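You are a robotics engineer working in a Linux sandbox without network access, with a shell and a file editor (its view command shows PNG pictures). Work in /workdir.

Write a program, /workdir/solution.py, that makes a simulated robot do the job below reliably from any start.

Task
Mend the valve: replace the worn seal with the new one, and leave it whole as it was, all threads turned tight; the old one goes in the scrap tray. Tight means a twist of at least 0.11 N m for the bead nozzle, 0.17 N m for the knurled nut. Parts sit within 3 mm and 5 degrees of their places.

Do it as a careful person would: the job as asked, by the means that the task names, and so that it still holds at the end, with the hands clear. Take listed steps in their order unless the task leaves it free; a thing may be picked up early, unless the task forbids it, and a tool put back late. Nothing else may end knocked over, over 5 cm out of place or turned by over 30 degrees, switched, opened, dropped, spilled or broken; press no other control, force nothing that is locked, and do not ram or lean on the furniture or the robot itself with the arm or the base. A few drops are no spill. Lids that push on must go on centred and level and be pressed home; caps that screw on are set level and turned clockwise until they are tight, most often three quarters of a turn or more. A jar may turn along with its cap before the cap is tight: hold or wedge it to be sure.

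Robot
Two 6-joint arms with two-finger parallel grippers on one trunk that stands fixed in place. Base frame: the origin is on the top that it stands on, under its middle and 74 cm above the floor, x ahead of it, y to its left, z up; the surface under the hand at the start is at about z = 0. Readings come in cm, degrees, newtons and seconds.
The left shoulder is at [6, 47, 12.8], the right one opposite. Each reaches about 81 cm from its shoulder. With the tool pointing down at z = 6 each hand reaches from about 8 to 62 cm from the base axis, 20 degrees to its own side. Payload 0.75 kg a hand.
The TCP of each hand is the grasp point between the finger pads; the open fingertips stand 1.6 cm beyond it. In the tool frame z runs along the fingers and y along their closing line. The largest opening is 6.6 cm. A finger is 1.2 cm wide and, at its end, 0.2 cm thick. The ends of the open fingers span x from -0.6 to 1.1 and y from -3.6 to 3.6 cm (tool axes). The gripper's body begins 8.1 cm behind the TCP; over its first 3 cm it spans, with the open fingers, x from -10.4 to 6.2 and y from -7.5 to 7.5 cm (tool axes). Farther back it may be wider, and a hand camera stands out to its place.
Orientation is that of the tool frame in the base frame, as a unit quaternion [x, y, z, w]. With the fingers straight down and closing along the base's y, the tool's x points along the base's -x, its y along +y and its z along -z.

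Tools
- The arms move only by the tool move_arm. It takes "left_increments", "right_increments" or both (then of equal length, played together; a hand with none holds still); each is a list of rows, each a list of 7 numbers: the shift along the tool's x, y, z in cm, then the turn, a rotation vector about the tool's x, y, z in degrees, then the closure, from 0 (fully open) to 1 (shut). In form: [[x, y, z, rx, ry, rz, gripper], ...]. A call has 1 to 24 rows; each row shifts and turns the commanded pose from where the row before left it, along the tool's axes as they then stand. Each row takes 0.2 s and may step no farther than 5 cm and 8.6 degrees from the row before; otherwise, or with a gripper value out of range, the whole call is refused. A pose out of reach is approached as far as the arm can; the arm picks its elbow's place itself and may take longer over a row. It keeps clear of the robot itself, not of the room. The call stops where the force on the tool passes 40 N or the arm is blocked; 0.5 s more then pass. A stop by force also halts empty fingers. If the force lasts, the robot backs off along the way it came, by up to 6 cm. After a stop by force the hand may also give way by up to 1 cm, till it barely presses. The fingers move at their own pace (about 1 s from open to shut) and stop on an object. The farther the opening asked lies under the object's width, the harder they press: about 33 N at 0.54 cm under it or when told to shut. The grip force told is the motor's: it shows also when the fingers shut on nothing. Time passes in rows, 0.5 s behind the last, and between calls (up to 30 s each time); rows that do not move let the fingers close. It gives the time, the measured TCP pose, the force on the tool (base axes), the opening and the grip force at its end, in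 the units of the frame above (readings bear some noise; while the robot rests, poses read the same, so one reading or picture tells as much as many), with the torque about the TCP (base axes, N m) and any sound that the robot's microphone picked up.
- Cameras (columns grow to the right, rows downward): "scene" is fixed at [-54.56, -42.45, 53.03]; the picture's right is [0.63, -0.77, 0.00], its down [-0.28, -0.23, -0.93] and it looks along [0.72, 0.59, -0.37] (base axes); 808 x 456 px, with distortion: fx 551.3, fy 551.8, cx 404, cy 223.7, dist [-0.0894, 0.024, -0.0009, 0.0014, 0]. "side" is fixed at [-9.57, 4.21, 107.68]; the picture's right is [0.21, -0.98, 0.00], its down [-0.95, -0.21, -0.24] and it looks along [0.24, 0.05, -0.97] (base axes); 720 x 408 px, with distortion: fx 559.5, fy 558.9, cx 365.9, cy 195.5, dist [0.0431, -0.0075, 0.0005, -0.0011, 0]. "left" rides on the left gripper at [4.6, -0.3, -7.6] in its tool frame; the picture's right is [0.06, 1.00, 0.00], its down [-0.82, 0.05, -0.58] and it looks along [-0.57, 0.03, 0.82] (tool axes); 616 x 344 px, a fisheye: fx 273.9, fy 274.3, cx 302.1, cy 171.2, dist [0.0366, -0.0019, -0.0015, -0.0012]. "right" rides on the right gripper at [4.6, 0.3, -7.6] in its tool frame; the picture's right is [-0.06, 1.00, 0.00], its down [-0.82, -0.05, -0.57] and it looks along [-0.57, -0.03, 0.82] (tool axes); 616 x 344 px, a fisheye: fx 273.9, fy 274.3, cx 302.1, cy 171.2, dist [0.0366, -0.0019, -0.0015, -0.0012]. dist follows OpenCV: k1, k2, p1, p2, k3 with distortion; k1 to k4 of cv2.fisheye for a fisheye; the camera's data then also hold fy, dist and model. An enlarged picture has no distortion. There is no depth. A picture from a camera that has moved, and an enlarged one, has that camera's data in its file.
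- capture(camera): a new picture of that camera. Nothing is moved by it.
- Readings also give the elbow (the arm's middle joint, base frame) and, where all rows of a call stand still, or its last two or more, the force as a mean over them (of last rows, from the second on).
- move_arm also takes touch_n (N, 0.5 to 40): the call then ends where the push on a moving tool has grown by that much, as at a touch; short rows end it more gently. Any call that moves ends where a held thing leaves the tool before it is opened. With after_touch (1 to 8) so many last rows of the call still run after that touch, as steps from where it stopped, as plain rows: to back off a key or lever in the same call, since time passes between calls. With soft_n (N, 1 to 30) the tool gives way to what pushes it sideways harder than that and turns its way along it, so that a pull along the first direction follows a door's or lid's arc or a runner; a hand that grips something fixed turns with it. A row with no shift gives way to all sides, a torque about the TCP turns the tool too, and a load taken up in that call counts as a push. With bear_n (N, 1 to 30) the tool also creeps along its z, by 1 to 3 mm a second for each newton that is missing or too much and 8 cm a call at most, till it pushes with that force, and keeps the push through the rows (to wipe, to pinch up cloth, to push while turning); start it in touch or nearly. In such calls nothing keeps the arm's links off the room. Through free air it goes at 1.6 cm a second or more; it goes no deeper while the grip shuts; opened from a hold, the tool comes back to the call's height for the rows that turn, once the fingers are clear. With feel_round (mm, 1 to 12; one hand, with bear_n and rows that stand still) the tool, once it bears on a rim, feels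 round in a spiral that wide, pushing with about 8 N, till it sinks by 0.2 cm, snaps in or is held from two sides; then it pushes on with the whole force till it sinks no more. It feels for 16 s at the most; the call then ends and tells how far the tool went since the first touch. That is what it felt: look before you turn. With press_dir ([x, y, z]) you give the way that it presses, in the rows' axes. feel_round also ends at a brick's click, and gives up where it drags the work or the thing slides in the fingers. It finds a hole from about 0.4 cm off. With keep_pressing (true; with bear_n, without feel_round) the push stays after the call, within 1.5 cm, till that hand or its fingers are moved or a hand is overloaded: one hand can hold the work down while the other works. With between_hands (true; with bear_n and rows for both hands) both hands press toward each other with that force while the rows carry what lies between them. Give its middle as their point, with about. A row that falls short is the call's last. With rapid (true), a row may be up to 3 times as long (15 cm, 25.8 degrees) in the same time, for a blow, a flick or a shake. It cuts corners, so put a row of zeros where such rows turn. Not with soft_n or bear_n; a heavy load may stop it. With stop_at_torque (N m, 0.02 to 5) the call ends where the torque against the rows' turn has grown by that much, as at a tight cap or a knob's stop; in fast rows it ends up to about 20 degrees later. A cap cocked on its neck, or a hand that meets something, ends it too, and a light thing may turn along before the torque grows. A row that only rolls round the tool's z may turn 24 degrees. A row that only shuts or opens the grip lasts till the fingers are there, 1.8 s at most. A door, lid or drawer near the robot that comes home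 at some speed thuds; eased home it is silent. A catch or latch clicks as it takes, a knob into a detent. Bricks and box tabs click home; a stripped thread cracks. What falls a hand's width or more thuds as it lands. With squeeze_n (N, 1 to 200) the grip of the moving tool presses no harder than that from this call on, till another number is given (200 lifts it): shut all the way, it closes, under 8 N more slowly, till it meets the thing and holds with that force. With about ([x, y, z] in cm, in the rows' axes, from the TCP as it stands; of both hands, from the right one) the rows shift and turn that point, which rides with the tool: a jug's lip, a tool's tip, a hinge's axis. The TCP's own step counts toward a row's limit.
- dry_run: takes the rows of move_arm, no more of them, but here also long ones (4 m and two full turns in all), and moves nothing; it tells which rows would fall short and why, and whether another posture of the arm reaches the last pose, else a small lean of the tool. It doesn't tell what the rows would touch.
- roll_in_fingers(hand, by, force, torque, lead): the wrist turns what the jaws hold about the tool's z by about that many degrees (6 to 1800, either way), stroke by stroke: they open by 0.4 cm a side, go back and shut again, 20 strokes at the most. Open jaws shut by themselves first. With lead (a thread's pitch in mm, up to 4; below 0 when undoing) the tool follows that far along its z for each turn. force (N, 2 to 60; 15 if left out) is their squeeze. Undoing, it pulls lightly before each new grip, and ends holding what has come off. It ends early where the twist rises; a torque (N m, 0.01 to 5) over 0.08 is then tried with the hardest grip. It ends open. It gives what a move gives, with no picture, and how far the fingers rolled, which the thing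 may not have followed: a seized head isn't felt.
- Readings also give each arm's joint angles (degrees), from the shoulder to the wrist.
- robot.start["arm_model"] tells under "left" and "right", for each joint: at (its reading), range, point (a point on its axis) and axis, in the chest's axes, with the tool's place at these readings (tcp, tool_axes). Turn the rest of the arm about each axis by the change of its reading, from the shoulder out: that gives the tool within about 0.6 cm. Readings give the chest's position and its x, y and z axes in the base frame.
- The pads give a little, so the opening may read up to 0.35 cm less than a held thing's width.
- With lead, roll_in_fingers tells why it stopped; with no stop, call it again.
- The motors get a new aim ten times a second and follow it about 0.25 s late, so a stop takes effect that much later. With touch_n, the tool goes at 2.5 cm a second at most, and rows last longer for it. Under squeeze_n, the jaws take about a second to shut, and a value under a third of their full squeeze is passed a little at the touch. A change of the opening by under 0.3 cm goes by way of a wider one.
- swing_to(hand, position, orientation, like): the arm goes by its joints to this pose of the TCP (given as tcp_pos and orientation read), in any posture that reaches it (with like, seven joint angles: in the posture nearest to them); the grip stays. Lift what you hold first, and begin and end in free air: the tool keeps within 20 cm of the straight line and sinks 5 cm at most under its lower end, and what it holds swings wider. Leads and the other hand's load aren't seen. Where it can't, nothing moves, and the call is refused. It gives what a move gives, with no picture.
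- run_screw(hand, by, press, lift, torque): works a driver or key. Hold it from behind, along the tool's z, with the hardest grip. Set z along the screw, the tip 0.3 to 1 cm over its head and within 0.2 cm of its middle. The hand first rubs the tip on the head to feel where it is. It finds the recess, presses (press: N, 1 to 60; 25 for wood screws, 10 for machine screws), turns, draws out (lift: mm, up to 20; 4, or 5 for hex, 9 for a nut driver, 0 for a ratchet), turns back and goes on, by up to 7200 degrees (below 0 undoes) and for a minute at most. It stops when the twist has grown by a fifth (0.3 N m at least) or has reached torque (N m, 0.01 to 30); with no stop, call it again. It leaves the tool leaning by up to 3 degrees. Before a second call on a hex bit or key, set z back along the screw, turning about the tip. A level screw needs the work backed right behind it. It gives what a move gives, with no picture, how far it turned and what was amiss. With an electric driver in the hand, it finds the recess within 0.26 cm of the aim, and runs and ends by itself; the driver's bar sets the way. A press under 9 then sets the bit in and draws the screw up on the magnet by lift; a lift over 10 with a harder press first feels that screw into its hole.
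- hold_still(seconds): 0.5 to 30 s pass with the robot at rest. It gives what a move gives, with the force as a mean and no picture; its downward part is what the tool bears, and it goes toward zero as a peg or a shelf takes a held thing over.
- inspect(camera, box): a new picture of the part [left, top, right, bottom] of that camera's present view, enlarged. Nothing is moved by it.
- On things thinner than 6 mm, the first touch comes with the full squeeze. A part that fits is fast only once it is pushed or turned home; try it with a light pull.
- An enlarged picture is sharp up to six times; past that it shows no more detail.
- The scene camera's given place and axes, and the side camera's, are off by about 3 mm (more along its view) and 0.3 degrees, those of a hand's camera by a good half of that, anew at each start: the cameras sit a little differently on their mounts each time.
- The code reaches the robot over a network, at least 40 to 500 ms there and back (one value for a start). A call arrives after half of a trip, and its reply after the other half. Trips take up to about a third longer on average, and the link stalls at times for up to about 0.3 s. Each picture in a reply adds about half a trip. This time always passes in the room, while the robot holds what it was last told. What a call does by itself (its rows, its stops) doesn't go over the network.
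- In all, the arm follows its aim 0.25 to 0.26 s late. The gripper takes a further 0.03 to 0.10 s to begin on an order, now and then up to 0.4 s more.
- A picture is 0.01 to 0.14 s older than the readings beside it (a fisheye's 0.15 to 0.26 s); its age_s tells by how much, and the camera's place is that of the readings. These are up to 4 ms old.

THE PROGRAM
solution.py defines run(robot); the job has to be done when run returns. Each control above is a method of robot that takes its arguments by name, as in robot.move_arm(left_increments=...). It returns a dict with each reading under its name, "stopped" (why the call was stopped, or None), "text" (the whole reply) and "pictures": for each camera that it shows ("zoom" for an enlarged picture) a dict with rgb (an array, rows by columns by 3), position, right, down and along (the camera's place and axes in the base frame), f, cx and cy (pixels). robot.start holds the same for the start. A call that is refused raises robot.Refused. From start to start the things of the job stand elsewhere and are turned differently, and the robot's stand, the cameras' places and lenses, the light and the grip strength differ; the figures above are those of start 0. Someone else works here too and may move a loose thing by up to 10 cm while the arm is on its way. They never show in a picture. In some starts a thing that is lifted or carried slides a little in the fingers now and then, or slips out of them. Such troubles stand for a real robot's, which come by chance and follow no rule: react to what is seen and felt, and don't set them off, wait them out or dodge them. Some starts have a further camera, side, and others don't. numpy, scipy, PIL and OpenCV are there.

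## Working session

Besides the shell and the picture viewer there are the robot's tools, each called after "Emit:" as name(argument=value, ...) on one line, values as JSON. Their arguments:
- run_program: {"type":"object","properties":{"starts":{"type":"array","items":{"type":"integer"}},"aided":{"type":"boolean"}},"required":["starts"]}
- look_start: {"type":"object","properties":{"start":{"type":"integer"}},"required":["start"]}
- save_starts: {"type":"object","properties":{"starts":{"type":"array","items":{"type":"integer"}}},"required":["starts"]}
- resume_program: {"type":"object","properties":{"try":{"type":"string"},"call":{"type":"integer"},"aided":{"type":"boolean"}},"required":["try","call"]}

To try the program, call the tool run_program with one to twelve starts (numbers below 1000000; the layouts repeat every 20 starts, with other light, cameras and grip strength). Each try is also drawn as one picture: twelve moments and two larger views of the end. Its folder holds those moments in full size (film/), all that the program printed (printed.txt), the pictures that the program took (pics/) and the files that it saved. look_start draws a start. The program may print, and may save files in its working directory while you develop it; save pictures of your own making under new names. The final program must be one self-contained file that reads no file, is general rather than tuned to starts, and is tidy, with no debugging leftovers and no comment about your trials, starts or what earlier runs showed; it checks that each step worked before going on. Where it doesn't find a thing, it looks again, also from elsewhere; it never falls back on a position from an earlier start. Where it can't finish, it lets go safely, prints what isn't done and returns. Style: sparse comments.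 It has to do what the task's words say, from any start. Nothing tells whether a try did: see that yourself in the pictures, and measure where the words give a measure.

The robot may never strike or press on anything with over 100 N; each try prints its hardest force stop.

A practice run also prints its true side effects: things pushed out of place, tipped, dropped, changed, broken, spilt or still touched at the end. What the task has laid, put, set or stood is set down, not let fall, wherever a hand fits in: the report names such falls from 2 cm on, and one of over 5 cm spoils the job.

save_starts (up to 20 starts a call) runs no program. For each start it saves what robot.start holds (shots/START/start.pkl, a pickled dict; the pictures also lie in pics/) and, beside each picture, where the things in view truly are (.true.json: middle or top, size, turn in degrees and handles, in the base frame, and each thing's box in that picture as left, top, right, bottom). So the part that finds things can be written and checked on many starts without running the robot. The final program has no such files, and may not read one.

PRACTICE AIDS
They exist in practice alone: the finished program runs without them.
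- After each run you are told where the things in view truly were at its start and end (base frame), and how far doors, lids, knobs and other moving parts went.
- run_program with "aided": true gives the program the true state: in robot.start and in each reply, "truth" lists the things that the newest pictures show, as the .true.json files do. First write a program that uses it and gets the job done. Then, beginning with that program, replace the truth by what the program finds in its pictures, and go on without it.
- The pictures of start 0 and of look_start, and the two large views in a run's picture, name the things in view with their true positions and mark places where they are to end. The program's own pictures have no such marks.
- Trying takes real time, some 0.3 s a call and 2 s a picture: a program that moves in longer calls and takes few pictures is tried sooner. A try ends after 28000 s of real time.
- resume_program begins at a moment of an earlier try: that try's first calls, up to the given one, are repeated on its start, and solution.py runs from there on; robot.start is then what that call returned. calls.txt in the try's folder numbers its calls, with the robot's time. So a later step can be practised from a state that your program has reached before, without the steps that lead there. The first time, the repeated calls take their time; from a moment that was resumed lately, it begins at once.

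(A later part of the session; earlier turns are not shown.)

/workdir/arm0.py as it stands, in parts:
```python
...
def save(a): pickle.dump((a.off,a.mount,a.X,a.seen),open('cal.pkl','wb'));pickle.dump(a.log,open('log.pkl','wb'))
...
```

```bash
cd /workdir && cat src/e_job.py
```

```text
# ---------------------------------------------------------------- the job

SWING, LEAN = 96, 40
ROOMS = 1.2, .6, .3, .1
NUT_TORQUE, NOZZLE_TORQUE = .17, .11
NOZZLE_WIDTH, NOZZLE_WAIST = 2.1, 2.7


class Job(Bench):

    # -- where and how to hold

    def arm_for(self, part):
        """The arm that works on this part of the valve."""
        return max(self.arms, key=lambda arm: arm.bend(down(*part.home[:2, 3], 18, 0)) + 5 * (arm is self.arms[0]))

    def grips(self, arm, part, T, slant=0, turn=135):
        """Tool poses that close across a part lying at T, those along its axis first."""
        upright, long, found = tilt(T) < 25, part.long and not part.toppled(T), []
        waist = NOZZLE_WAIST if part.toppled(T) else part.grip - 1.1 if upright else min(part.grip - 1.1, 1.5)
        spins = (arm.yaw, -arm.yaw) if long else spread(180, 15)[:-1] + (arm.yaw - heading(T)) * upright
        for lean, spin in grid(spread(slant, 10), spins):
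            grip = T @ pose(z=waist, rz=spin) @ pose(ry=180 - lean) @ pose(-.25, 0, -1.1)
            swerve = abs(wrap(heading(grip) - arm.yaw))
            if tilt(grip) > 176 - LEAN and abs(grip[2, 1]) < .3 and (swerve <= turn or long):
                sunk = lowest(part.shape, T) + .3 - lowest(fingers(part.opening), grip)
                found.append((10 * abs(lean) + swerve + 600 * abs(grip[2, 1]), raised(grip, max(sunk, 0))))
        return [grip for _, grip in sorted(found, key=lambda one: one[0])]

    def grip_for(self, arm, part, T, rooms=ROOMS, slant=0, turn=135):
        """The best of the grips that the arm reaches with this much room round the hand."""
        others = self.placed(part)
        for room, grip in itertools.product(rooms, self.grips(arm, part, T, slant, turn)):
            if arm.reaches(grip, 9) and arm.reaches(arm.eased(raised(grip, 7))) and all(
                    clearance([(fingers(part.opening), U), (WRIST, U)], others) > room
                    for U in (grip, raised(grip, 3), arm.eased(raised(grip, 7)))):
                return grip
        return None

    def parking(self, takers):
        """A free pose on the table for the held part, as upright as the hand can lean, in reach of the takers."""
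        arm, part, slant = self.arm, self.arm.held, self.arm.slant()
        rest = min(rest for rest in part.rests if abs(slant) - rest < LEAN + (15 if rest else 27))
        tip = np.clip(np.sign(slant) * rest, slant - LEAN, slant + LEAN)
        users = {arm, *takers}
        toward = sum(a.shoulder() for a in users)
        shared = lambda p: len(users) == 1 and self.other(arm).bend(down(*p, 3, 0)) > 10
        places = sorted(grid(spread(30, 1.5), spread(33, 1.5)),
                        key=lambda p: np.linalg.norm(p - 8 * toward / np.linalg.norm(toward)) + 12 * shared(p))
        for (gap, room, bend), (x, y) in itertools.product(((3.7, 1.8, 34), (2.5, 1.2, 28), (1.7, .7, 27)), places):
            if apply(arm.frame, [x, y, 0])[0] < 7 or min(a.bend(down(x, y, 3, 0)) for a in users) < bend \
                    or clearance([(part.shape, pose(x, y))], self.placed()) < gap + 3 * (abs(slant) > 25):
                continue
            for yaw in [0] if abs(arm.grasp[1, 1]) < .5 else arm.yaw + spread(45, 15):
                T, after = (lying(part.shape, x, y, 0, yaw, angle) for angle in (tip, np.sign(slant) * rest))
                tools = arm.holding(T), arm.eased(arm.holding(raised(T, 5)))
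                regrips = (self.grip_for(a, part, after, [room], max(rest - 25, 0), 50) for a in takers)
                if all(arm.reaches(U, spare) and self.room(arm, U, part.opening) > room
                       for U, spare in zip(tools, (7, 0))) and all(grip is not None for grip in regrips):
                    return T
        raise Trouble(f'there is no room for the {part.name}')

    def tray_place(self):
        arm, places = self.arm, apply(self.tray.pose, grid(spread(2.5, .5), spread(4, .5), [.4]))
        cramped = np.maximum(20 - np.linalg.norm(places[:, :2] - arm.shoulder(), axis=1), 0)
        for place in places[np.argsort(np.linalg.norm(places - places[0], axis=1) + 2 * cramped)]:
            grip = self.grip_for(arm, self.worn, pose(*place), [.7])
            if grip is not None and arm.reaches(grip @ pose(.5)):
                return pose(*place, rz=heading(grip))
        raise Trouble('the scrap tray is out of reach')

    # -- taking and setting down

    def shut_on(self, part):
        arm, T = self.arm, part.pose
        arm.grip()
        part.lose()
        excess = arm.get('gripper_width') - (NOZZLE_WIDTH if part.toppled(T) else part.width)
        if not -.35 < excess < (.35 if tilt(T) < 25 else .8):
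            raise Trouble(f'the fingers missed the {part.name}')
        grasp = inv(arm.tool()) @ T
        grasp = grasp @ pose(rz=0 if part.long and not part.toppled(T) else heading(inv(grasp)))
        arm.held, arm.grasp = part, pose(y=-part.middle(grasp)[1]) @ grasp

    def back_off(self, by):
        self.arm.lift(raised(self.arm.tool(), by), 2.)

    def let_go(self, T):
        """Open, rise, and see where the part has come to rest: at T, unless it was held aslant."""
        arm = self.arm
        aslant, part = abs(arm.slant()) > 25, arm.release()
        arm.grip(max(part.opening, arm.get('gripper_width') + 1))
        self.back_off(5)
        if aslant or not self.spot(arm.look(), part, [T]):
            self.locate(part)

    def locate(self, part):
        """Find a part whose place is not known: in the valve if it was last there, else anywhere."""
        if part.pose is None and part.last is not None and part.home is not None \
                and np.hypot(*offset(part.last, part.home)[:2]) < 3:
            self.use(self.arm_for(part))
            self.travel(down(*part.home[:2, 3], 19, self.arm.yaw))
            self.spot(self.arm.look(), part, [part.home])
        if part.pose is None:
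            self.search(part)

    def take(self, part, slant=0):
        """Take a loose part with the working arm."""
        arm, grip = self.arm, self.grip_for(self.arm, part, part.pose, ROOMS, slant)
        if grip is None:
            raise Trouble(f'the {arm.side} hand cannot get at the {part.name}')
        aside = pose(*part.pose[:2, 2] * part.toppled(part.pose))  # the plate overhangs its nozzle
        arm.grip(part.opening + .5 * (tilt(part.pose) > 25))
        self.travel(aside @ raised(grip, 7))
        for height, step in ((3, 1.5), (0, .7)):
            before = part.pose
            poses = [before] + (part.attitudes(before) if height and not (part.long or part.leans(before)) else [])
            if not self.spot(arm.look(), part, poses) or angle(part.pose[:3, 2], before[:3, 2]) > 20:
                raise Trouble(f'the {part.name} does not lie as it did')
            grips = self.grips(arm, part, part.pose, slant + 10 * part.leans(part.pose), 180)
            grip = min(grips, key=lambda U: abs(offset(U, grip)[3:]).sum(), default=grip)
            arm.settle(aside @ raised(grip, arm.tool()[2, 3] - grip[2, 3]))
            arm.tare()
            if not arm.lower(aside @ raised(grip, height), step, 15 if height else 9):
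                if arm.tool()[2, 3] > grip[2, 3] + .8:
                    part.lose()
                    raise Trouble(f'the fingers met something over the {part.name}')
                arm.shift(np.array([0, 0, .4, 0, 0, 0]))
        if aside[:2, 3].any():
            arm.settle(grip)
        self.shut_on(part)
        self.back_off(3.5)

    def put(self, T):
        """Set the held part down on the table or in the tray."""
        arm = self.arm
        self.travel(arm.holding(raised(T, 4)))
        self.measure(arm.look())
        arm.tare()
        if not arm.lower(arm.holding(raised(T, .9)), 1., 15):
            self.fixtures.append((arm.held.shape, T))
            raise Trouble(f'something lies under the {arm.held.name}')
        arm.lower(arm.holding(raised(T, -.7)), .25, 4)
        here = arm.tool() @ arm.grasp
        self.let_go(pose(*here[:2, 3], T[2, 3], rz=heading(here)))

    def park(self, *takers):
        self.put(self.parking(takers or [self.arm]))

    def move(self, part, arm):
        """Have whichever hand gets at a loose part park it for this arm; if none does, move a part next to it."""
        gap = lambda t: -np.inf if t is part else clearance([(t.shape, t.pose)], [(part.shape, part.pose)])
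        near = [t for t in self.things if t.width and t.pose is not None and not t.on_valve() and gap(t) < 3]
        for thing, room, lean, taker in itertools.product(sorted(near, key=gap), ROOMS, (0, 1), (arm, self.other(arm))):
            slant = lean * (80 if thing.long else 180)
            if self.grip_for(taker, thing, thing.pose, [room], slant) is not None:
                self.use(taker)
                self.take(thing, slant)
                self.park(arm if thing is part else taker)
                return
        part.lose()
        raise Trouble(f'no hand can get at the {part.name}')

    def bring(self, part, arm):
        """Move and right a loose part till this arm can take it straight from above."""
        for _ in range(5):
            self.locate(part)
            if part.on_valve() or self.grip_for(arm, part, part.pose, ROOMS[:2]) is not None:
                return
            self.move(part, arm)
        raise Trouble(f'the {part.name} does not stand up')

    def pick(self, part, arm):
        self.bring(part, arm)
        self.use(arm)
        (self.pull_off if part.on_valve() else self.take)(part)

    # -- work in the valve

    def reach_into_valve(self, part, grip):
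        """Lower the open fingers round a part of the valve."""
        arm = self.arm
        arm.grip(part.opening)
        self.travel(raised(grip, max((18.6 if part.shape is NUT else 17.3) - grip[2, 3], 3)), .15)
        if not self.sight(arm.look()):
            part.lose()
            raise Trouble('the valve cannot be made out')
        arm.settle(raised(grip, arm.tool()[2, 3] - grip[2, 3]))
        arm.tare()
        if not (arm.lower(raised(grip, 1)) and arm.lower(grip, .5)) and arm.tool()[2, 3] > grip[2, 3] + .3:
            part.lose()
            raise Trouble(f'the fingers met something over the {part.name}')

    def pull_off(self, part):
        """Draw a part up out of the valve."""
        T = part.pose if part.long else pose(*part.pose[:3, 3])
        self.reach_into_valve(part, self.grips(self.arm, part, T)[0])
        self.shut_on(part)
        self.withdraw()

    def withdraw(self):
        arm, part = self.arm, self.arm.held
        clear = raised(part.home, max(part.entry, 12) + 1.8 - part.home[2, 3])
        for attempt in range(5):
            if arm.lift(arm.holding(clear, heading(arm.tool()))):
                return
            arm.shift(np.array([0, 0, -.3, 0, 0, 0]))
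            arm.wiggle(.35 + .05 * attempt, 3 * part.long)
            self.measure(arm.look())
        raise Trouble(f'the {part.name} sticks in the valve')

    def push_home(self, T):
        """Lower the held part into the valve, wiggling it where it catches."""
        arm, part = self.arm, self.arm.held
        at = lambda z: arm.holding(raised(T, z - T[2, 3]), arm.yaw)
        foot = lambda: (arm.tool() @ arm.grasp)[2, 3]
        self.travel(at(max(part.entry + 3, 15)), .15)
        for _ in range(4):
            view = arm.look()
            if not self.measure(view):
                raise Trouble(f'the {part.name} sits badly in the fingers')
            if not part.long:
                self.sight(view)
            arm.settle(at(foot()), .12)
            arm.tare()
            if arm.lower(at(part.entry + .4), .5):
                caught = []
                while len(caught) < 4 or caught[-4] - caught[-1] > .5:
                    arm.lower(at(T[2, 3] - .5), .3, 3.5, .16 if part.long else np.inf, .12)
                    askew = caught and abs(arm.slant()) > 8
                    if foot() < T[2, 3] + .25 or askew and foot() < min(T[2, 3] + 1.5, part.entry - .5):
                        return
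                    caught.append(foot())
                    arm.wiggle(.3 + .1 * min(len(caught), 3), 3 * part.long, np.inf if part.long else 3)
                    self.measure(arm.look())
            self.withdraw()
            arm.lift(at(part.entry + 2.5))
        raise Trouble(f'the {part.name} does not go in')

    # -- threads

    def unscrew(self, nut):
        arm = self.arm
        start = down(*nut.home[:2, 3], 14.5, arm.yaw - SWING / 2)
        self.reach_into_valve(nut, start)
        for strokes in (26 if nut.seated() else 2, 3, 3, 4, 6, 10):
            for stroke in range(strokes):
                if stroke % 6 == 0:
                    arm.settle(start, .12)
                undo = arm.rolling(-SWING, 0, 1) + [[0] * 6 + [1]]
                arm.send(undo + arm.rolling(SWING, nut.opening, 1), squeeze_n=200)
            arm.settle(raised(start, .15), .12)
            nut.pose = raised(nut.home, .6)
            self.shut_on(nut)
            if arm.lift(raised(start, 2.2), .5, 10):
                return
            arm.lower(start, .5, 25)
            nut.pose = arm.release().last
            arm.grip(nut.opening)
        raise Trouble(f'the {nut.name} does not come off')

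    def screw_down(self, nut):
        """Run a nut that sits on its stud down with a light grip, and tighten it where it gets stiff."""
        arm, twists = self.arm, []
        start = down(*nut.home[:2, 3], 14.3, arm.yaw + SWING / 2)
        self.reach_into_valve(nut, start)
        for _ in range(45):
            if len(twists) % 6 == 0:
                arm.settle(start, .12)
            arm.send(arm.rolling(SWING, 0, 2), squeeze_n=15)
            twists.append(arm.twist())
            pushed_aside = np.hypot(*offset(arm.tool(), start)[:2]) > .4
            if abs(arm.get('gripper_width') - nut.width) > .35 and not pushed_aside:
                nut.lose()
                raise Trouble(f'the {nut.name} is not on its stud')
            arm.send(arm.rolling(-SWING, nut.opening, 1))
            if pushed_aside or twists[-1] > min(np.median(twists), .06) + .075:
                if self.tighten(nut, start, SWING, NUT_TORQUE):
                    return
                arm.send(arm.rolling(-SWING, nut.opening))
                twists = []
        raise Trouble(f'the {nut.name} does not get tight')

    def tighten(self, part, start, swing, torque):
        """Twist clockwise in small steps; True where the wrist tells, twice over, well more than this torque."""
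        arm, idle, twists, turn = self.arm, [], [0], 0
        arm.settle(start, .1)
        for _ in range(4):
            arm.send(arm.rolling(2, part.opening))
            idle.append(arm.twist())
        arm.grip()
        if abs(arm.get('gripper_width') - part.width) > .35:
            raise Trouble(f'the fingers missed the {part.name}')
        while turn < swing - 8 and min(twists[-2:]) < torque + .07:
            step = min(np.clip(10 * (torque + .11 - twists[-1]), .7, 3), swing - 8 - turn)
            arm.send(arm.rolling(step, 0))
            twists.append(arm.twist() - np.mean(idle[1:]))
            turn += step
        arm.grip(part.opening)
        borne = np.median(twists[-3:])
        print(f'The {part.name} bears a twist of {borne:.2f} N m.')
        return borne > torque + .05

    # -- steps; each may be begun again from wherever a mishap left it

    def survey(self):
        if self.arm is None and not self.find_valve():
            raise Trouble('the valve is nowhere to be seen')
        first = self.arm_for(self.seal)
        self.use(first)
        self.attempt(functools.partial(self.use, self.other(first)), 1)
        self.use(first)

    def take_stock(self):
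        self.locate(self.seal)
        self.locate(self.tray)

    def lay_out(self, *parts):
        for part in parts:
            self.bring(part, self.arm_for(part))

    def take_off(self, part):
        self.locate(part)
        if part.on_valve():
            self.use(self.arm_for(part))
            (self.unscrew if part in self.nuts else self.pull_off)(part)
            self.park(*self.arms * (part is self.worn))
        elif part.pose[2, 3] > 5:
            self.move(part, self.arm_for(part))
        if part.pose[2, 3] > 5:
            raise Trouble(f'the {part.name} is still on the valve')

    def put_on(self, part):
        self.locate(part)
        if not part.seated():
            self.pick(part, self.arm_for(part))
            bore = np.clip(1.3 * self.housing.pose[:2, 3], -.12, .12) if part is self.seat else (0, 0)
            self.push_home(pose(*bore) @ part.home)
            self.let_go(part.home)
        if not part.seated():
            raise Trouble(f'the {part.name} is not seated')

    def screw_on(self, nut):
        self.locate(nut)
        if not nut.on_valve():
            self.pick(nut, self.arm_for(nut))
            self.push_home(raised(nut.home, .6))
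            self.let_go(nut.home)
        if not nut.on_valve():
            raise Trouble(f'the {nut.name} is not on its stud')
        self.use(self.arm_for(nut))
        self.screw_down(nut)
        self.back_off(5)
        if not (self.spot(self.arm.look(), nut, [nut.home]) and nut.seated()):
            raise Trouble(f'the {nut.name} is not down on the plate')

    def tighten_nozzle(self):
        self.use(self.arm_for(self.plate))
        nozzle = Thing('bead nozzle', PLATE, width=NOZZLE_WIDTH)
        grip = down(*self.plate.pose[:2, 3], 14, self.arm.yaw + 15)
        self.reach_into_valve(nozzle, grip)
        for _ in range(12):
            if self.tighten(nozzle, grip, 45, NOZZLE_TORQUE):
                self.back_off(5)
                return
            self.arm.send(self.arm.rolling(-45, nozzle.opening))
        raise Trouble('the bead nozzle does not get tight')

    def scrap(self):
        self.locate(self.tray)
        self.locate(self.worn)
        if not self.in_tray():
            self.pick(self.worn, max(self.arms, key=lambda arm: arm.bend(down(*self.tray.pose[:2, 3], 6, 0))))
            view = self.look_at(self.tray.middle(self.tray.pose), 9, 0, WIDE)
            if not (view and self.spot(view, self.tray, [self.tray.pose])):
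                self.tray.lose()
                self.search(self.tray)
            self.put(self.tray_place())
        if not self.in_tray():
            raise Trouble('the worn seal is not in the scrap tray')

    def in_tray(self):
        return (abs(apply(inv(self.tray.pose), self.worn.middle(self.worn.pose))) < (4.2, 5.7, 2.4)).all()

    def steps(self):
        off = *self.nuts, self.plate, self.seat, self.housing, self.worn
        on = self.seal, self.housing, self.seat, self.plate
        return [('find the valve', self.survey), ('find the new seal and the tray', self.take_stock),
                *[(f'take off the {part.name}', functools.partial(self.take_off, part)) for part in off],
                ('lay out the parts', functools.partial(self.lay_out, *on, *self.nuts)),
                *[(f'fit the {part.name}', functools.partial(self.put_on, part)) for part in on],
                *[(f'screw on the {nut.name}', functools.partial(self.screw_on, nut)) for nut in self.nuts[::-1]],
                ('tighten the bead nozzle', self.tighten_nozzle), ('scrap the worn seal', self.scrap)]

    def recover(self):
        """Empty the working hand safely and lift it clear."""
        arm, part = self.arm, self.arm.held
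        if part:
            here = arm.tool() @ arm.grasp
            if np.hypot(*offset(here, part.home)[:2]) > 1 or here[2, 3] > part.entry:
                self.back_off(2)
                self.park()
                return
            arm.tare()
            arm.lower(arm.holding(part.home, heading(arm.tool())), .3, 8, play=.12)
            arm.release()
        arm.grip(np.clip(arm.get('gripper_width') + 1.3, 3.2, OPEN))
        self.back_off(np.clip(20 - arm.tool()[2, 3], 0, 6))

    def attempt(self, step, tries=8):
        for _ in range(tries):
            try:
                step()
                return True
            except (Trouble, self.robot.Refused) as trouble:
                print(f'Trouble: {trouble}.')
            if self.arm and step != self.recover:
                self.attempt(self.recover, 3)
        return False


def run(robot):
    job = Job(robot)
    steps = job.steps()
    while steps and job.attempt(steps[0][1]):
        del steps[0]
    if job.arm:
        job.attempt(functools.partial(job.rest, job.arm), 2)
    print('Not done: ' + ', '.join(name for name, _ in steps) + '.' if steps else 'The valve is mended.')
```

Emit:
run_program(starts=[50,51,52,53,54,55,56,57,58,59], aided=false)

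```text
start 50: the program ran to its end; ended at 1405 s after 938 calls; force stops 0; side effects: none; picture: runs/045_start50/film.png
truly, at the start (base frame, cm): seal middle [12.2, -14.3, 1.0], turned -102.0 degrees; valve housing middle [35.2, -5.0, 8.6], turned -90.0 degrees; nozzle plate middle [36.0, -5.0, 11.6], turned -90.0 degrees; bead nozzle middle [36.0, -5.0, 14.5], turned -90.0 degrees; knurled nut middle [36.0, -0.4, 13.0], turned -90.0 degrees; knurled nut middle [36.0, -9.6, 13.0], turned -90.0 degrees; scrap tray top [27.5, 28.0, 0.4], turned -90.0 degrees; scrap tray middle [27.5, 28.0, 1.3], turned -90.0 degrees
truly, at the end (base frame, cm): seal middle [36.0, -5.0, 8.0], turned -102.0 degrees; valve housing middle [35.1, -5.0, 8.6], turned -90.0 degrees; nozzle plate middle [35.9, -5.0, 11.5], turned -90.0 degrees; bead nozzle middle [35.9, -5.0, 14.5], turned -90.0 degrees; knurled nut middle [36.0, -0.4, 13.0], turned -103.0 degrees; knurled nut middle [36.0, -9.6, 13.0], turned -125.0 degrees; worn seal middle [27.5, 28.0, 1.4], turned -76.0 degrees; scrap tray top [27.5, 28.0, 0.4], turned -90.0 degrees; scrap tray middle [27.5, 28.0, 1.3], turned -90.0 degrees
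The knurled nut bears a twist of 0.25 N m.
The knurled nut bears a twist of 0.26 N m.
The bead nozzle bears a twist of 0.31 N m.
The valve is mended.

start 51: the program ran to its end; ended at 1588 s after 932 calls; force stops 0; side effects: none; picture: runs/045_start51/film.png
truly, at the start (base frame, cm): seal middle [24.7, -16.5, 1.0], turned -149.0 degrees; valve housing middle [25.2, 0.0, 8.6], turned -90.0 degrees; nozzle plate middle [26.0, 0.0, 11.6], turned -90.0 degrees; bead nozzle middle [26.0, 0.0, 14.5], turned -90.0 degrees; knurled nut middle [26.0, 4.6, 13.0], turned -90.0 degrees; knurled nut middle [26.0, -4.6, 13.0], turned -90.0 degrees; scrap tray top [17.5, 33.0, 0.4], turned -90.0 degrees; leaflet middle [51.1, -12.5, 13.3], turned -92.0 degrees; scrap tray middle [17.5, 33.0, 1.3], turned -90.0 degrees
truly, at the end (base frame, cm): seal middle [26.0, 0.0, 8.0], turned -179.0 degrees; valve housing middle [25.1, -0.1, 8.6], turned -90.0 degrees; nozzle plate middle [25.9, -0.1, 11.5], turned -90.0 degrees; bead nozzle middle [25.9, -0.1, 14.5], turned -90.0 degrees; knurled nut middle [26.0, 4.6, 13.0], turned -143.0 degrees; knurled nut middle [26.0, -4.6, 13.0], turned -118.0 degrees; worn seal middle [18.6, 31.4, 1.4], turned -46.0 degrees; scrap tray top [17.5, 33.0, 0.4], turned -90.0 degrees; scrap tray middle [17.5, 33.0, 1.3], turned -90.0 degrees
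The knurled nut bears a twist of 0.24 N m.
The knurled nut bears a twist of 0.26 N m.
The bead nozzle bears a twist of 0.28 N m.
The valve is mended.

start 52: the program ran to its end; ended at 1588 s after 1001 calls; force stops 0; side effects: none; picture: runs/045_start52/film.png
truly, at the start (base frame, cm): seal middle [30.8, -28.7, 1.0], turned -166.0 degrees; valve housing middle [35.2, -10.0, 8.6], turned -90.0 degrees; nozzle plate middle [36.0, -10.0, 11.6], turned -90.0 degrees; bead nozzle middle [36.0, -10.0, 14.5], turned -90.0 degrees; knurled nut middle [36.0, -5.4, 13.0], turned -90.0 degrees; knurled nut middle [36.0, -14.6, 13.0], turned -90.0 degrees; scrap tray top [27.5, 23.0, 0.4], turned -90.0 degrees; scrap tray middle [27.5, 23.0, 1.3], turned -90.0 degrees; leaflet middle [63.7, -13.3, 13.3], turned -81.0 degrees
truly, at the end (base frame, cm): seal middle [36.0, -10.0, 8.0], turned -165.0 degrees; valve housing middle [35.1, -10.1, 8.6], turned -90.0 degrees; nozzle plate middle [36.0, -10.1, 11.5], turned -90.0 degrees; bead nozzle middle [36.0, -10.1, 14.5], turned -90.0 degrees; knurled nut middle [36.0, -5.4, 13.0], turned -151.0 degrees; knurled nut middle [36.0, -14.6, 13.0], turned -127.0 degrees; worn seal middle [27.7, 23.0, 1.4], turned -91.0 degrees; scrap tray top [27.5, 23.0, 0.4], turned -90.0 degrees; scrap tray middle [27.5, 23.0, 1.3], turned -90.0 degrees
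The knurled nut bears a twist of 0.01 N m.
The knurled nut bears a twist of 0.26 N m.
The knurled nut bears a twist of 0.27 N m.
The bead nozzle bears a twist of 0.25 N m.
The valve is mended.

start 53: the program ran to its end; ended at 1446 s after 963 calls; force stops 0; side effects: none; picture: runs/045_start53/film.png
truly, at the start (base frame, cm): seal middle [15.2, -18.8, 1.0], turned 122.0 degrees; valve housing middle [25.2, -5.0, 8.6], turned -90.0 degrees; nozzle plate middle [26.0, -5.0, 11.6], turned -90.0 degrees; bead nozzle middle [26.0, -5.0, 14.5], turned -90.0 degrees; knurled nut middle [26.0, -0.4, 13.0], turned -90.0 degrees; knurled nut middle [26.0, -9.6, 13.0], turned -90.0 degrees; scrap tray top [17.5, 28.0, 0.4], turned -90.0 degrees; leaflet middle [49.4, -3.8, 13.3], turned -99.0 degrees; scrap tray middle [17.5, 28.0, 1.3], turned -90.0 degrees
truly, at the end (base frame, cm): seal middle [26.0, -5.1, 8.0], turned 121.0 degrees; valve housing middle [25.1, -5.1, 8.6], turned -90.0 degrees; nozzle plate middle [25.9, -5.1, 11.5], turned -90.0 degrees; bead nozzle middle [25.9, -5.1, 14.5], turned -90.0 degrees; knurled nut middle [26.0, -0.4, 13.0], turned -122.0 degrees; knurled nut middle [26.0, -9.6, 13.0], turned -120.0 degrees; worn seal middle [17.7, 28.0, 1.4], turned -90.0 degrees; scrap tray top [17.5, 28.0, 0.4], turned -90.0 degrees; scrap tray middle [17.5, 28.0, 1.3], turned -90.0 degrees
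The knurled nut bears a twist of 0.26 N m.
The knurled nut bears a twist of 0.27 N m.
The bead nozzle bears a twist of 0.28 N m.
The valve is mended.

start 54: the program ran to its end; ended at 1547 s after 930 calls; force stops 0; side effects: none; picture: runs/045_start54/film.png
truly, at the start (base frame, cm): seal middle [14.7, -18.6, 1.0], turned -119.0 degrees; valve housing middle [20.2, -5.0, 8.6], turned -90.0 degrees; nozzle plate middle [21.0, -5.0, 11.6], turned -90.0 degrees; bead nozzle middle [21.0, -5.0, 14.5], turned -90.0 degrees; knurled nut middle [21.0, -0.4, 13.0], turned -90.0 degrees; knurled nut middle [21.0, -9.6, 13.0], turned -90.0 degrees; scrap tray top [12.5, 28.0, 0.4], turned -90.0 degrees; leaflet middle [44.1, -7.9, 13.3], turned -109.0 degrees; scrap tray middle [12.5, 28.0, 1.3], turned -90.0 degrees
truly, at the end (base frame, cm): seal middle [21.0, -5.0, 8.0], turned -119.0 degrees; valve housing middle [20.3, -5.0, 8.6], turned -90.0 degrees; nozzle plate middle [21.0, -5.0, 11.5], turned -90.0 degrees; bead nozzle middle [21.0, -5.0, 14.5], turned -90.0 degrees; knurled nut middle [21.0, -0.4, 13.0], turned -95.0 degrees; knurled nut middle [21.0, -9.6, 13.0], turned -112.0 degrees; worn seal middle [12.5, 28.1, 1.4], turned -91.0 degrees; scrap tray top [12.5, 28.0, 0.4], turned -90.0 degrees; scrap tray middle [12.5, 28.0, 1.3], turned -90.0 degrees
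Trouble: the needle seat does not lie as it did.
The knurled nut bears a twist of 0.27 N m.
The knurled nut bears a twist of 0.27 N m.
The bead nozzle bears a twist of 0.30 N m.
The valve is mended.

start 55: the program ran to its end; ended at 1475 s after 1021 calls; force stops 0; side effects: none; picture: runs/045_start55/film.png
truly, at the start (base frame, cm): seal middle [13.6, -0.4, 1.0], turned -177.0 degrees; valve housing middle [30.2, 0.0, 8.6], turned -90.0 degrees; nozzle plate middle [31.0, 0.0, 11.6], turned -90.0 degrees; bead nozzle middle [31.0, 0.0, 14.5], turned -90.0 degrees; knurled nut middle [31.0, 4.6, 13.0], turned -90.0 degrees; knurled nut middle [31.0, -4.6, 13.0], turned -90.0 degrees; scrap tray top [22.5, 33.0, 0.4], turned -90.0 degrees; scrap tray middle [22.5, 33.0, 1.3], turned -90.0 degrees; leaflet middle [55.5, 2.9, 13.3], turned -90.0 degrees
truly, at the end (base frame, cm): seal middle [31.0, 0.0, 8.0], turned -176.0 degrees; valve housing middle [30.2, -0.1, 8.6], turned -90.0 degrees; nozzle plate middle [31.0, -0.1, 11.5], turned -90.0 degrees; bead nozzle middle [31.0, -0.1, 14.5], turned -90.0 degrees; knurled nut middle [31.0, 4.6, 13.0], turned -155.0 degrees; knurled nut middle [31.0, -4.6, 13.0], turned -117.0 degrees; worn seal middle [22.7, 33.2, 1.4], turned -92.0 degrees; scrap tray top [22.5, 33.0, 0.4], turned -90.0 degrees; scrap tray middle [22.5, 33.0, 1.3], turned -90.0 degrees
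The knurled nut bears a twist of 0.26 N m.
The knurled nut bears a twist of 0.03 N m.
The knurled nut bears a twist of 0.01 N m.
The knurled nut bears a twist of 0.25 N m.
The bead nozzle bears a twist of 0.32 N m.
The valve is mended.

start 56: the program ran to its end; ended at 1414 s after 945 calls; force stops 0; side effects: none; picture: runs/045_start56/film.png
truly, at the start (base frame, cm): seal middle [23.1, -26.2, 1.0], turned -109.0 degrees; valve housing middle [25.2, -5.0, 8.6], turned -90.0 degrees; nozzle plate middle [26.0, -5.0, 11.6], turned -90.0 degrees; bead nozzle middle [26.0, -5.0, 14.5], turned -90.0 degrees; knurled nut middle [26.0, -0.4, 13.0], turned -90.0 degrees; knurled nut middle [26.0, -9.6, 13.0], turned -90.0 degrees; scrap tray top [17.5, 28.0, 0.4], turned -90.0 degrees; leaflet middle [44.9, -0.8, 13.3], turned -91.0 degrees; scrap tray middle [17.5, 28.0, 1.3], turned -90.0 degrees
truly, at the end (base frame, cm): seal middle [26.0, -5.0, 8.0], turned -109.0 degrees; valve housing middle [25.2, -5.1, 8.6], turned -90.0 degrees; nozzle plate middle [25.9, -5.1, 11.5], turned -90.0 degrees; bead nozzle middle [25.9, -5.1, 14.5], turned -90.0 degrees; knurled nut middle [26.0, -0.4, 13.0], turned -167.0 degrees; knurled nut middle [26.0, -9.6, 13.0], turned -126.0 degrees; worn seal middle [17.8, 27.9, 1.4], turned -75.0 degrees; scrap tray top [17.5, 28.0, 0.4], turned -90.0 degrees; scrap tray middle [17.5, 28.0, 1.3], turned -90.0 degrees
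The knurled nut bears a twist of 0.33 N m.
The knurled nut bears a twist of 0.24 N m.
The bead nozzle bears a twist of 0.28 N m.
The valve is mended.

start 57: the program ran to its end; ended at 1503 s after 924 calls; force stops 0; side effects: none; picture: runs/045_start57/film.png
truly, at the start (base frame, cm): seal middle [19.0, -17.8, 1.0], turned -67.0 degrees; valve housing middle [30.2, -10.0, 8.6], turned -90.0 degrees; nozzle plate middle [31.0, -10.0, 11.6], turned -90.0 degrees; bead nozzle middle [31.0, -10.0, 14.5], turned -90.0 degrees; knurled nut middle [31.0, -5.4, 13.0], turned -90.0 degrees; knurled nut middle [31.0, -14.6, 13.0], turned -90.0 degrees; scrap tray top [22.5, 23.0, 0.4], turned -90.0 degrees; scrap tray middle [22.5, 23.0, 1.3], turned -90.0 degrees; leaflet middle [61.0, -19.0, 13.3], turned -88.0 degrees
truly, at the end (base frame, cm): seal middle [31.0, -10.0, 8.0], turned -67.0 degrees; valve housing middle [30.2, -10.1, 8.6], turned -90.0 degrees; nozzle plate middle [31.1, -9.9, 11.5], turned -90.0 degrees; bead nozzle middle [31.1, -9.9, 14.5], turned -90.0 degrees; knurled nut middle [31.0, -5.4, 13.0], turned -117.0 degrees; knurled nut middle [31.0, -14.6, 13.0], turned -126.0 degrees; worn seal middle [22.6, 23.0, 1.4], turned -87.0 degrees; scrap tray top [22.5, 23.0, 0.4], turned -90.0 degrees; scrap tray middle [22.5, 23.0, 1.3], turned -90.0 degrees
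The knurled nut bears a twist of 0.25 N m.
The knurled nut bears a twist of 0.25 N m.
The bead nozzle bears a twist of 0.19 N m.
The valve is mended.

start 58: the program ran to its end; ended at 1382 s after 915 calls; force stops 0; side effects: none; picture: runs/045_start58/film.png
truly, at the start (base frame, cm): seal middle [6.7, -19.3, 1.0], turned 68.0 degrees; valve housing middle [30.2, -10.0, 8.6], turned -90.0 degrees; nozzle plate middle [31.0, -10.0, 11.6], turned -90.0 degrees; bead nozzle middle [31.0, -10.0, 14.5], turned -90.0 degrees; knurled nut middle [31.0, -5.4, 13.0], turned -90.0 degrees; knurled nut middle [31.0, -14.6, 13.0], turned -90.0 degrees; scrap tray top [22.5, 23.0, 0.4], turned -90.0 degrees; leaflet middle [60.2, -10.6, 13.3], turned -79.0 degrees; scrap tray middle [22.5, 23.0, 1.3], turned -90.0 degrees
truly, at the end (base frame, cm): seal middle [31.0, -10.0, 8.0], turned 69.0 degrees; valve housing middle [30.2, -10.1, 8.6], turned -90.0 degrees; nozzle plate middle [31.1, -10.0, 11.5], turned -90.0 degrees; bead nozzle middle [31.1, -10.0, 14.5], turned -90.0 degrees; knurled nut middle [31.0, -5.4, 13.0], turned -124.0 degrees; knurled nut middle [31.0, -14.6, 13.0], turned -118.0 degrees; worn seal middle [22.6, 22.9, 1.4], turned -92.0 degrees; scrap tray top [22.5, 23.0, 0.4], turned -90.0 degrees; scrap tray middle [22.5, 23.0, 1.3], turned -90.0 degrees
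The knurled nut bears a twist of 0.25 N m.
The knurled nut bears a twist of 0.27 N m.
The bead nozzle bears a twist of 0.29 N m.
The valve is mended.

start 59: the program ran to its end; ended at 1752 s after 947 calls; force stops 0; side effects: none; picture: runs/045_start59/film.png
truly, at the start (base frame, cm): seal middle [11.8, -9.8, 1.0], turned -106.0 degrees; valve housing middle [25.2, -5.0, 8.6], turned -90.0 degrees; nozzle plate middle [26.0, -5.0, 11.6], turned -90.0 degrees; bead nozzle middle [26.0, -5.0, 14.5], turned -90.0 degrees; knurled nut middle [26.0, -0.4, 13.0], turned -90.0 degrees; knurled nut middle [26.0, -9.6, 13.0], turned -90.0 degrees; scrap tray top [17.5, 28.0, 0.4], turned -90.0 degrees; leaflet middle [49.5, -4.8, 13.3], turned -98.0 degrees; scrap tray middle [17.5, 28.0, 1.3], turned -90.0 degrees
truly, at the end (base frame, cm): seal middle [26.0, -4.9, 8.0], turned -104.0 degrees; valve housing middle [25.2, -5.0, 8.6], turned -90.0 degrees; nozzle plate middle [26.0, -5.0, 11.5], turned -90.0 degrees; bead nozzle middle [26.0, -5.0, 14.5], turned -90.0 degrees; knurled nut middle [26.0, -0.4, 13.0], turned -118.0 degrees; knurled nut middle [26.0, -9.6, 13.0], turned -103.0 degrees; worn seal middle [17.7, 28.0, 1.4], turned -104.0 degrees; scrap tray top [17.5, 28.0, 0.4], turned -90.0 degrees; scrap tray middle [17.5, 28.0, 1.3], turned -90.0 degrees
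Trouble: the nozzle plate slipped out of the fingers.
Trouble: the valve housing slipped out of the fingers.
The knurled nut bears a twist of 0.25 N m.
The knurled nut bears a twist of 0.24 N m.
The bead nozzle bears a twist of 0.27 N m.
The valve is mended.
```

View /workdir/runs/045_start59/film.png

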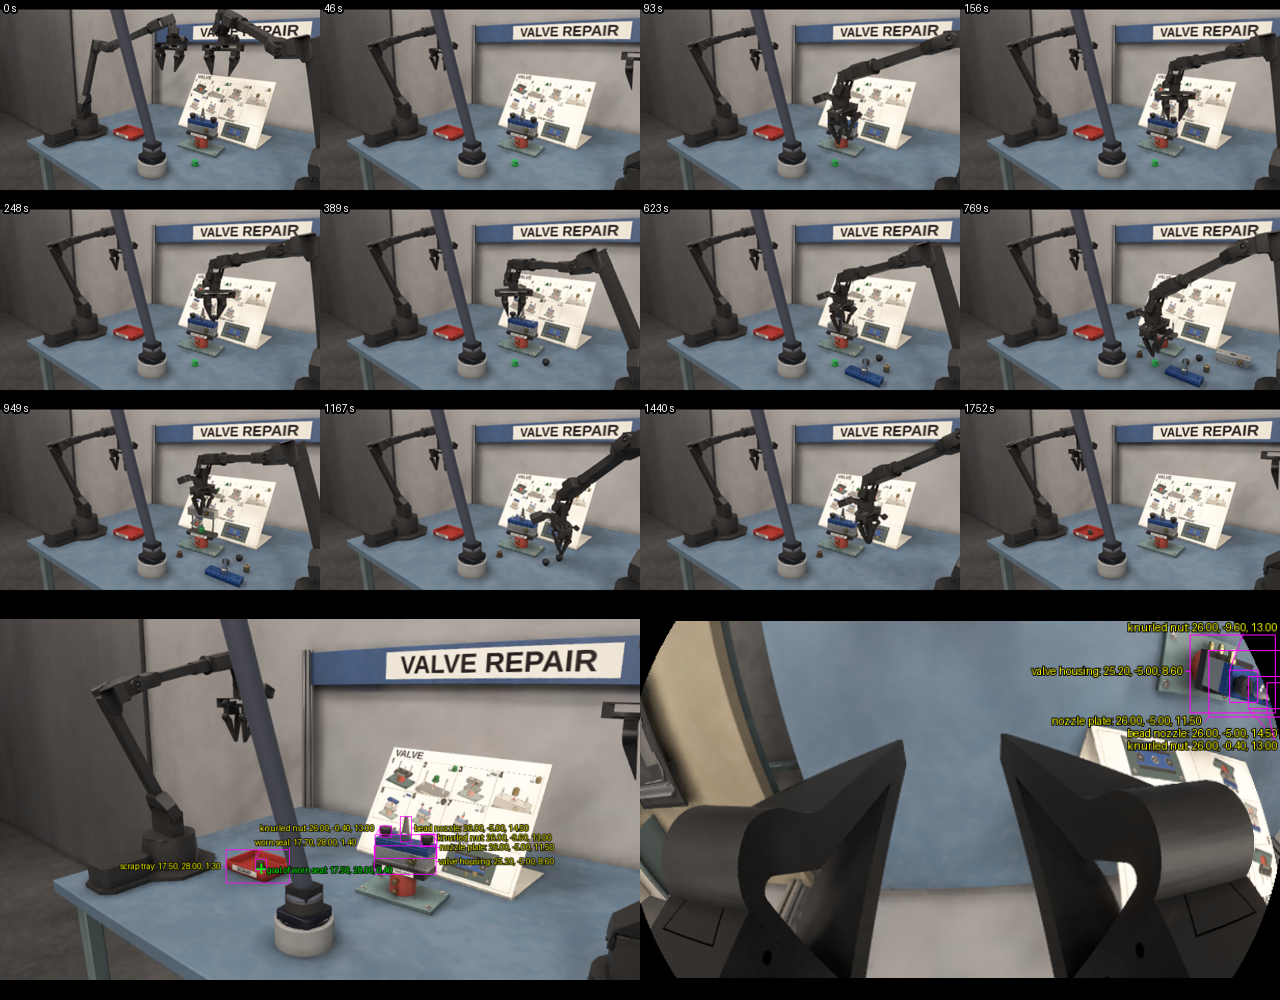

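View /workdir/runs/045_start54/film.png

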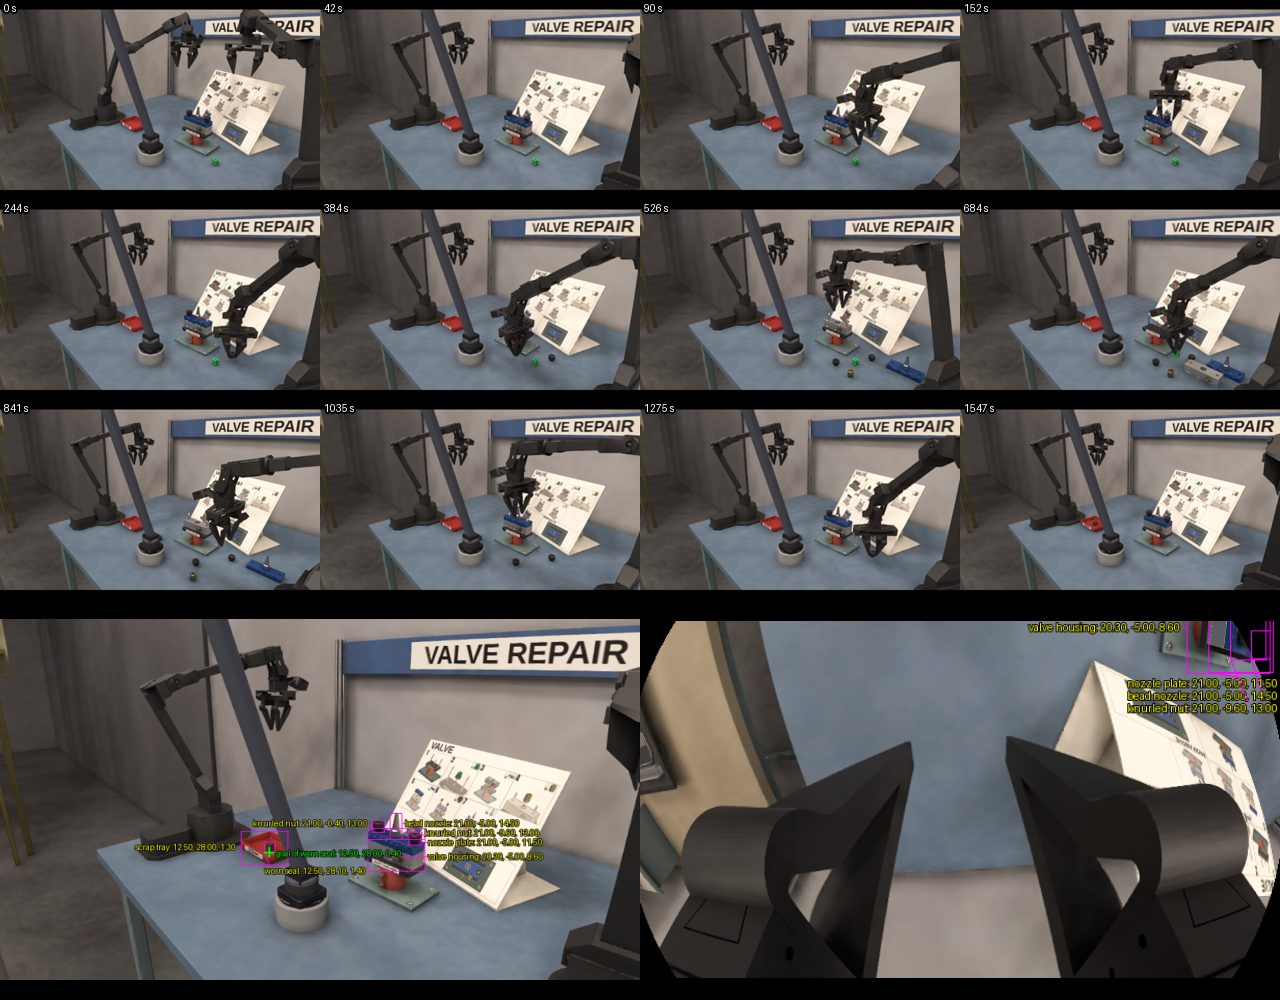

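```bash
cd /workdir && cmp solution.py sol_045.py && echo same && ls runs/045_start59 && ls runs/045_start59/film && cat lg.sh && grep -n "left the tool\|thud\|stopped" runs/045_start59/calls.txt | head; for s in 50 51 52 53 54 55 56 57 58 59; do echo $s $(grep -c -i "thud\|crack" runs/045_start$s/calls.txt); done; tail -5 runs/045_start59/calls.txt | cut -c1-250
```

```text
same
calls.txt
film
film.png
pics
printed.txt
solution.py
00_0s.png
01_46s.png
02_93s.png
03_156s.png
04_248s.png
05_389s.png
06_623s.png
07_769s.png
08_949s.png
09_1167s.png
10_1440s.png
11_1752s.png
#!/bin/sh
# lg.sh run from to [all]
if [ "$4" = all ]; then P='^$'; else P='   roll\|   adv'; fi
grep -v "$P" runs/$1/log.txt | awk -v a=$2 -v b=$3 '$1+0>=a && $1+0<=b' | sed 's/  */ /g; s/\[ /[/g; s/ \]/]/g; s/ left \[.*//' | cut -c1-${W:-200}
50 0
51 0
52 0
53 0
54 0
55 0
56 0
57 0
58 0
59 0
943 1735.8 s move_arm
944 1737.2 s move_arm
945 1738.7 s hold_still
946 1739.1 s inspect
947 1751.4 s move_arm
```

```bash
cd /workdir && cat runs/045_start59/printed.txt && ls runs/045_start59/pics | wc -l && ls runs/045_start59/pics | head -100 | tr '\n' ' ' && python3 - <<'E'
from PIL import Image
import glob
ims=[]
for s in range(50,60):
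    f=sorted(glob.glob(f'runs/045_start{s}/film/11_*.png'))[0]
    im=Image.open(f).convert('RGB'); w,h=im.size
    ims.append(im.crop((int(w*.22),int(h*.35),int(w*.95),h)).resize((590,296)))
M=Image.new('RGB',(590*3,296*4))
for i,im in enumerate(ims): M.paste(im,((i%3)*590,(i//3)*296))
M.save('v/ends_045.png')
E
```

```text
Trouble: the nozzle plate slipped out of the fingers.
Trouble: the valve housing slipped out of the fingers.
The knurled nut bears a twist of 0.25 N m.
The knurled nut bears a twist of 0.24 N m.
The bead nozzle bears a twist of 0.27 N m.
The valve is mended.
162
000_left.json 000_left.png 000_right.json 000_right.png 000_scene.json 000_scene.png 000_side.json 000_side.png 001_side.json 001_side.png 002_scene.json 002_scene.png 008_zoom.json 008_zoom.png 011_zoom.json 011_zoom.png 012_side.json 012_side.png 013_scene.json 013_scene.png 017_zoom.json 017_zoom.png 021_zoom.json 021_zoom.png 025_zoom.json 025_zoom.png 032_zoom.json 032_zoom.png 036_zoom.json 036_zoom.png 040_zoom.json 040_zoom.png 044_zoom.json 044_zoom.png 047_side.json 047_side.png 048_scene.json 048_scene.png 052_zoom.json 052_zoom.png 056_zoom.json 056_zoom.png 057_side.json 057_side.png 058_scene.json 058_scene.png 063_zoom.json 063_zoom.png 067_zoom.json 067_zoom.png 075_zoom.json 075_zoom.png 1009_zoom.json 1009_zoom.png 136_zoom.json 136_zoom.png 152_zoom.json 152_zoom.png 163_zoom.json 163_zoom.png 218_zoom.json 218_zoom.png 234_zoom.json 234_zoom.png 241_zoom.json 241_zoom.png 266_zoom.json 266_zoom.png 269_zoom.json 269_zoom.png 275_zoom.json 275_zoom.png 299_zoom.json 299_zoom.png 314_zoom.json 314_zoom.png 321_zoom.json 321_zoom.png 354_zoom.json 354_zoom.png 368_zoom.json 368_zoom.png 376_zoom.json 376_zoom.png 403_zoom.json 403_zoom.png 418_zoom.json 418_zoom.png 423_zoom.json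 423_zoom.png 431_zoom.json 431_zoom.png 445_zoom.json 445_zoom.png 476_zoom.json 476_zoom.png 485_zoom.json 485_zoom.png 492_zoom.json 492_zoom.png 
```

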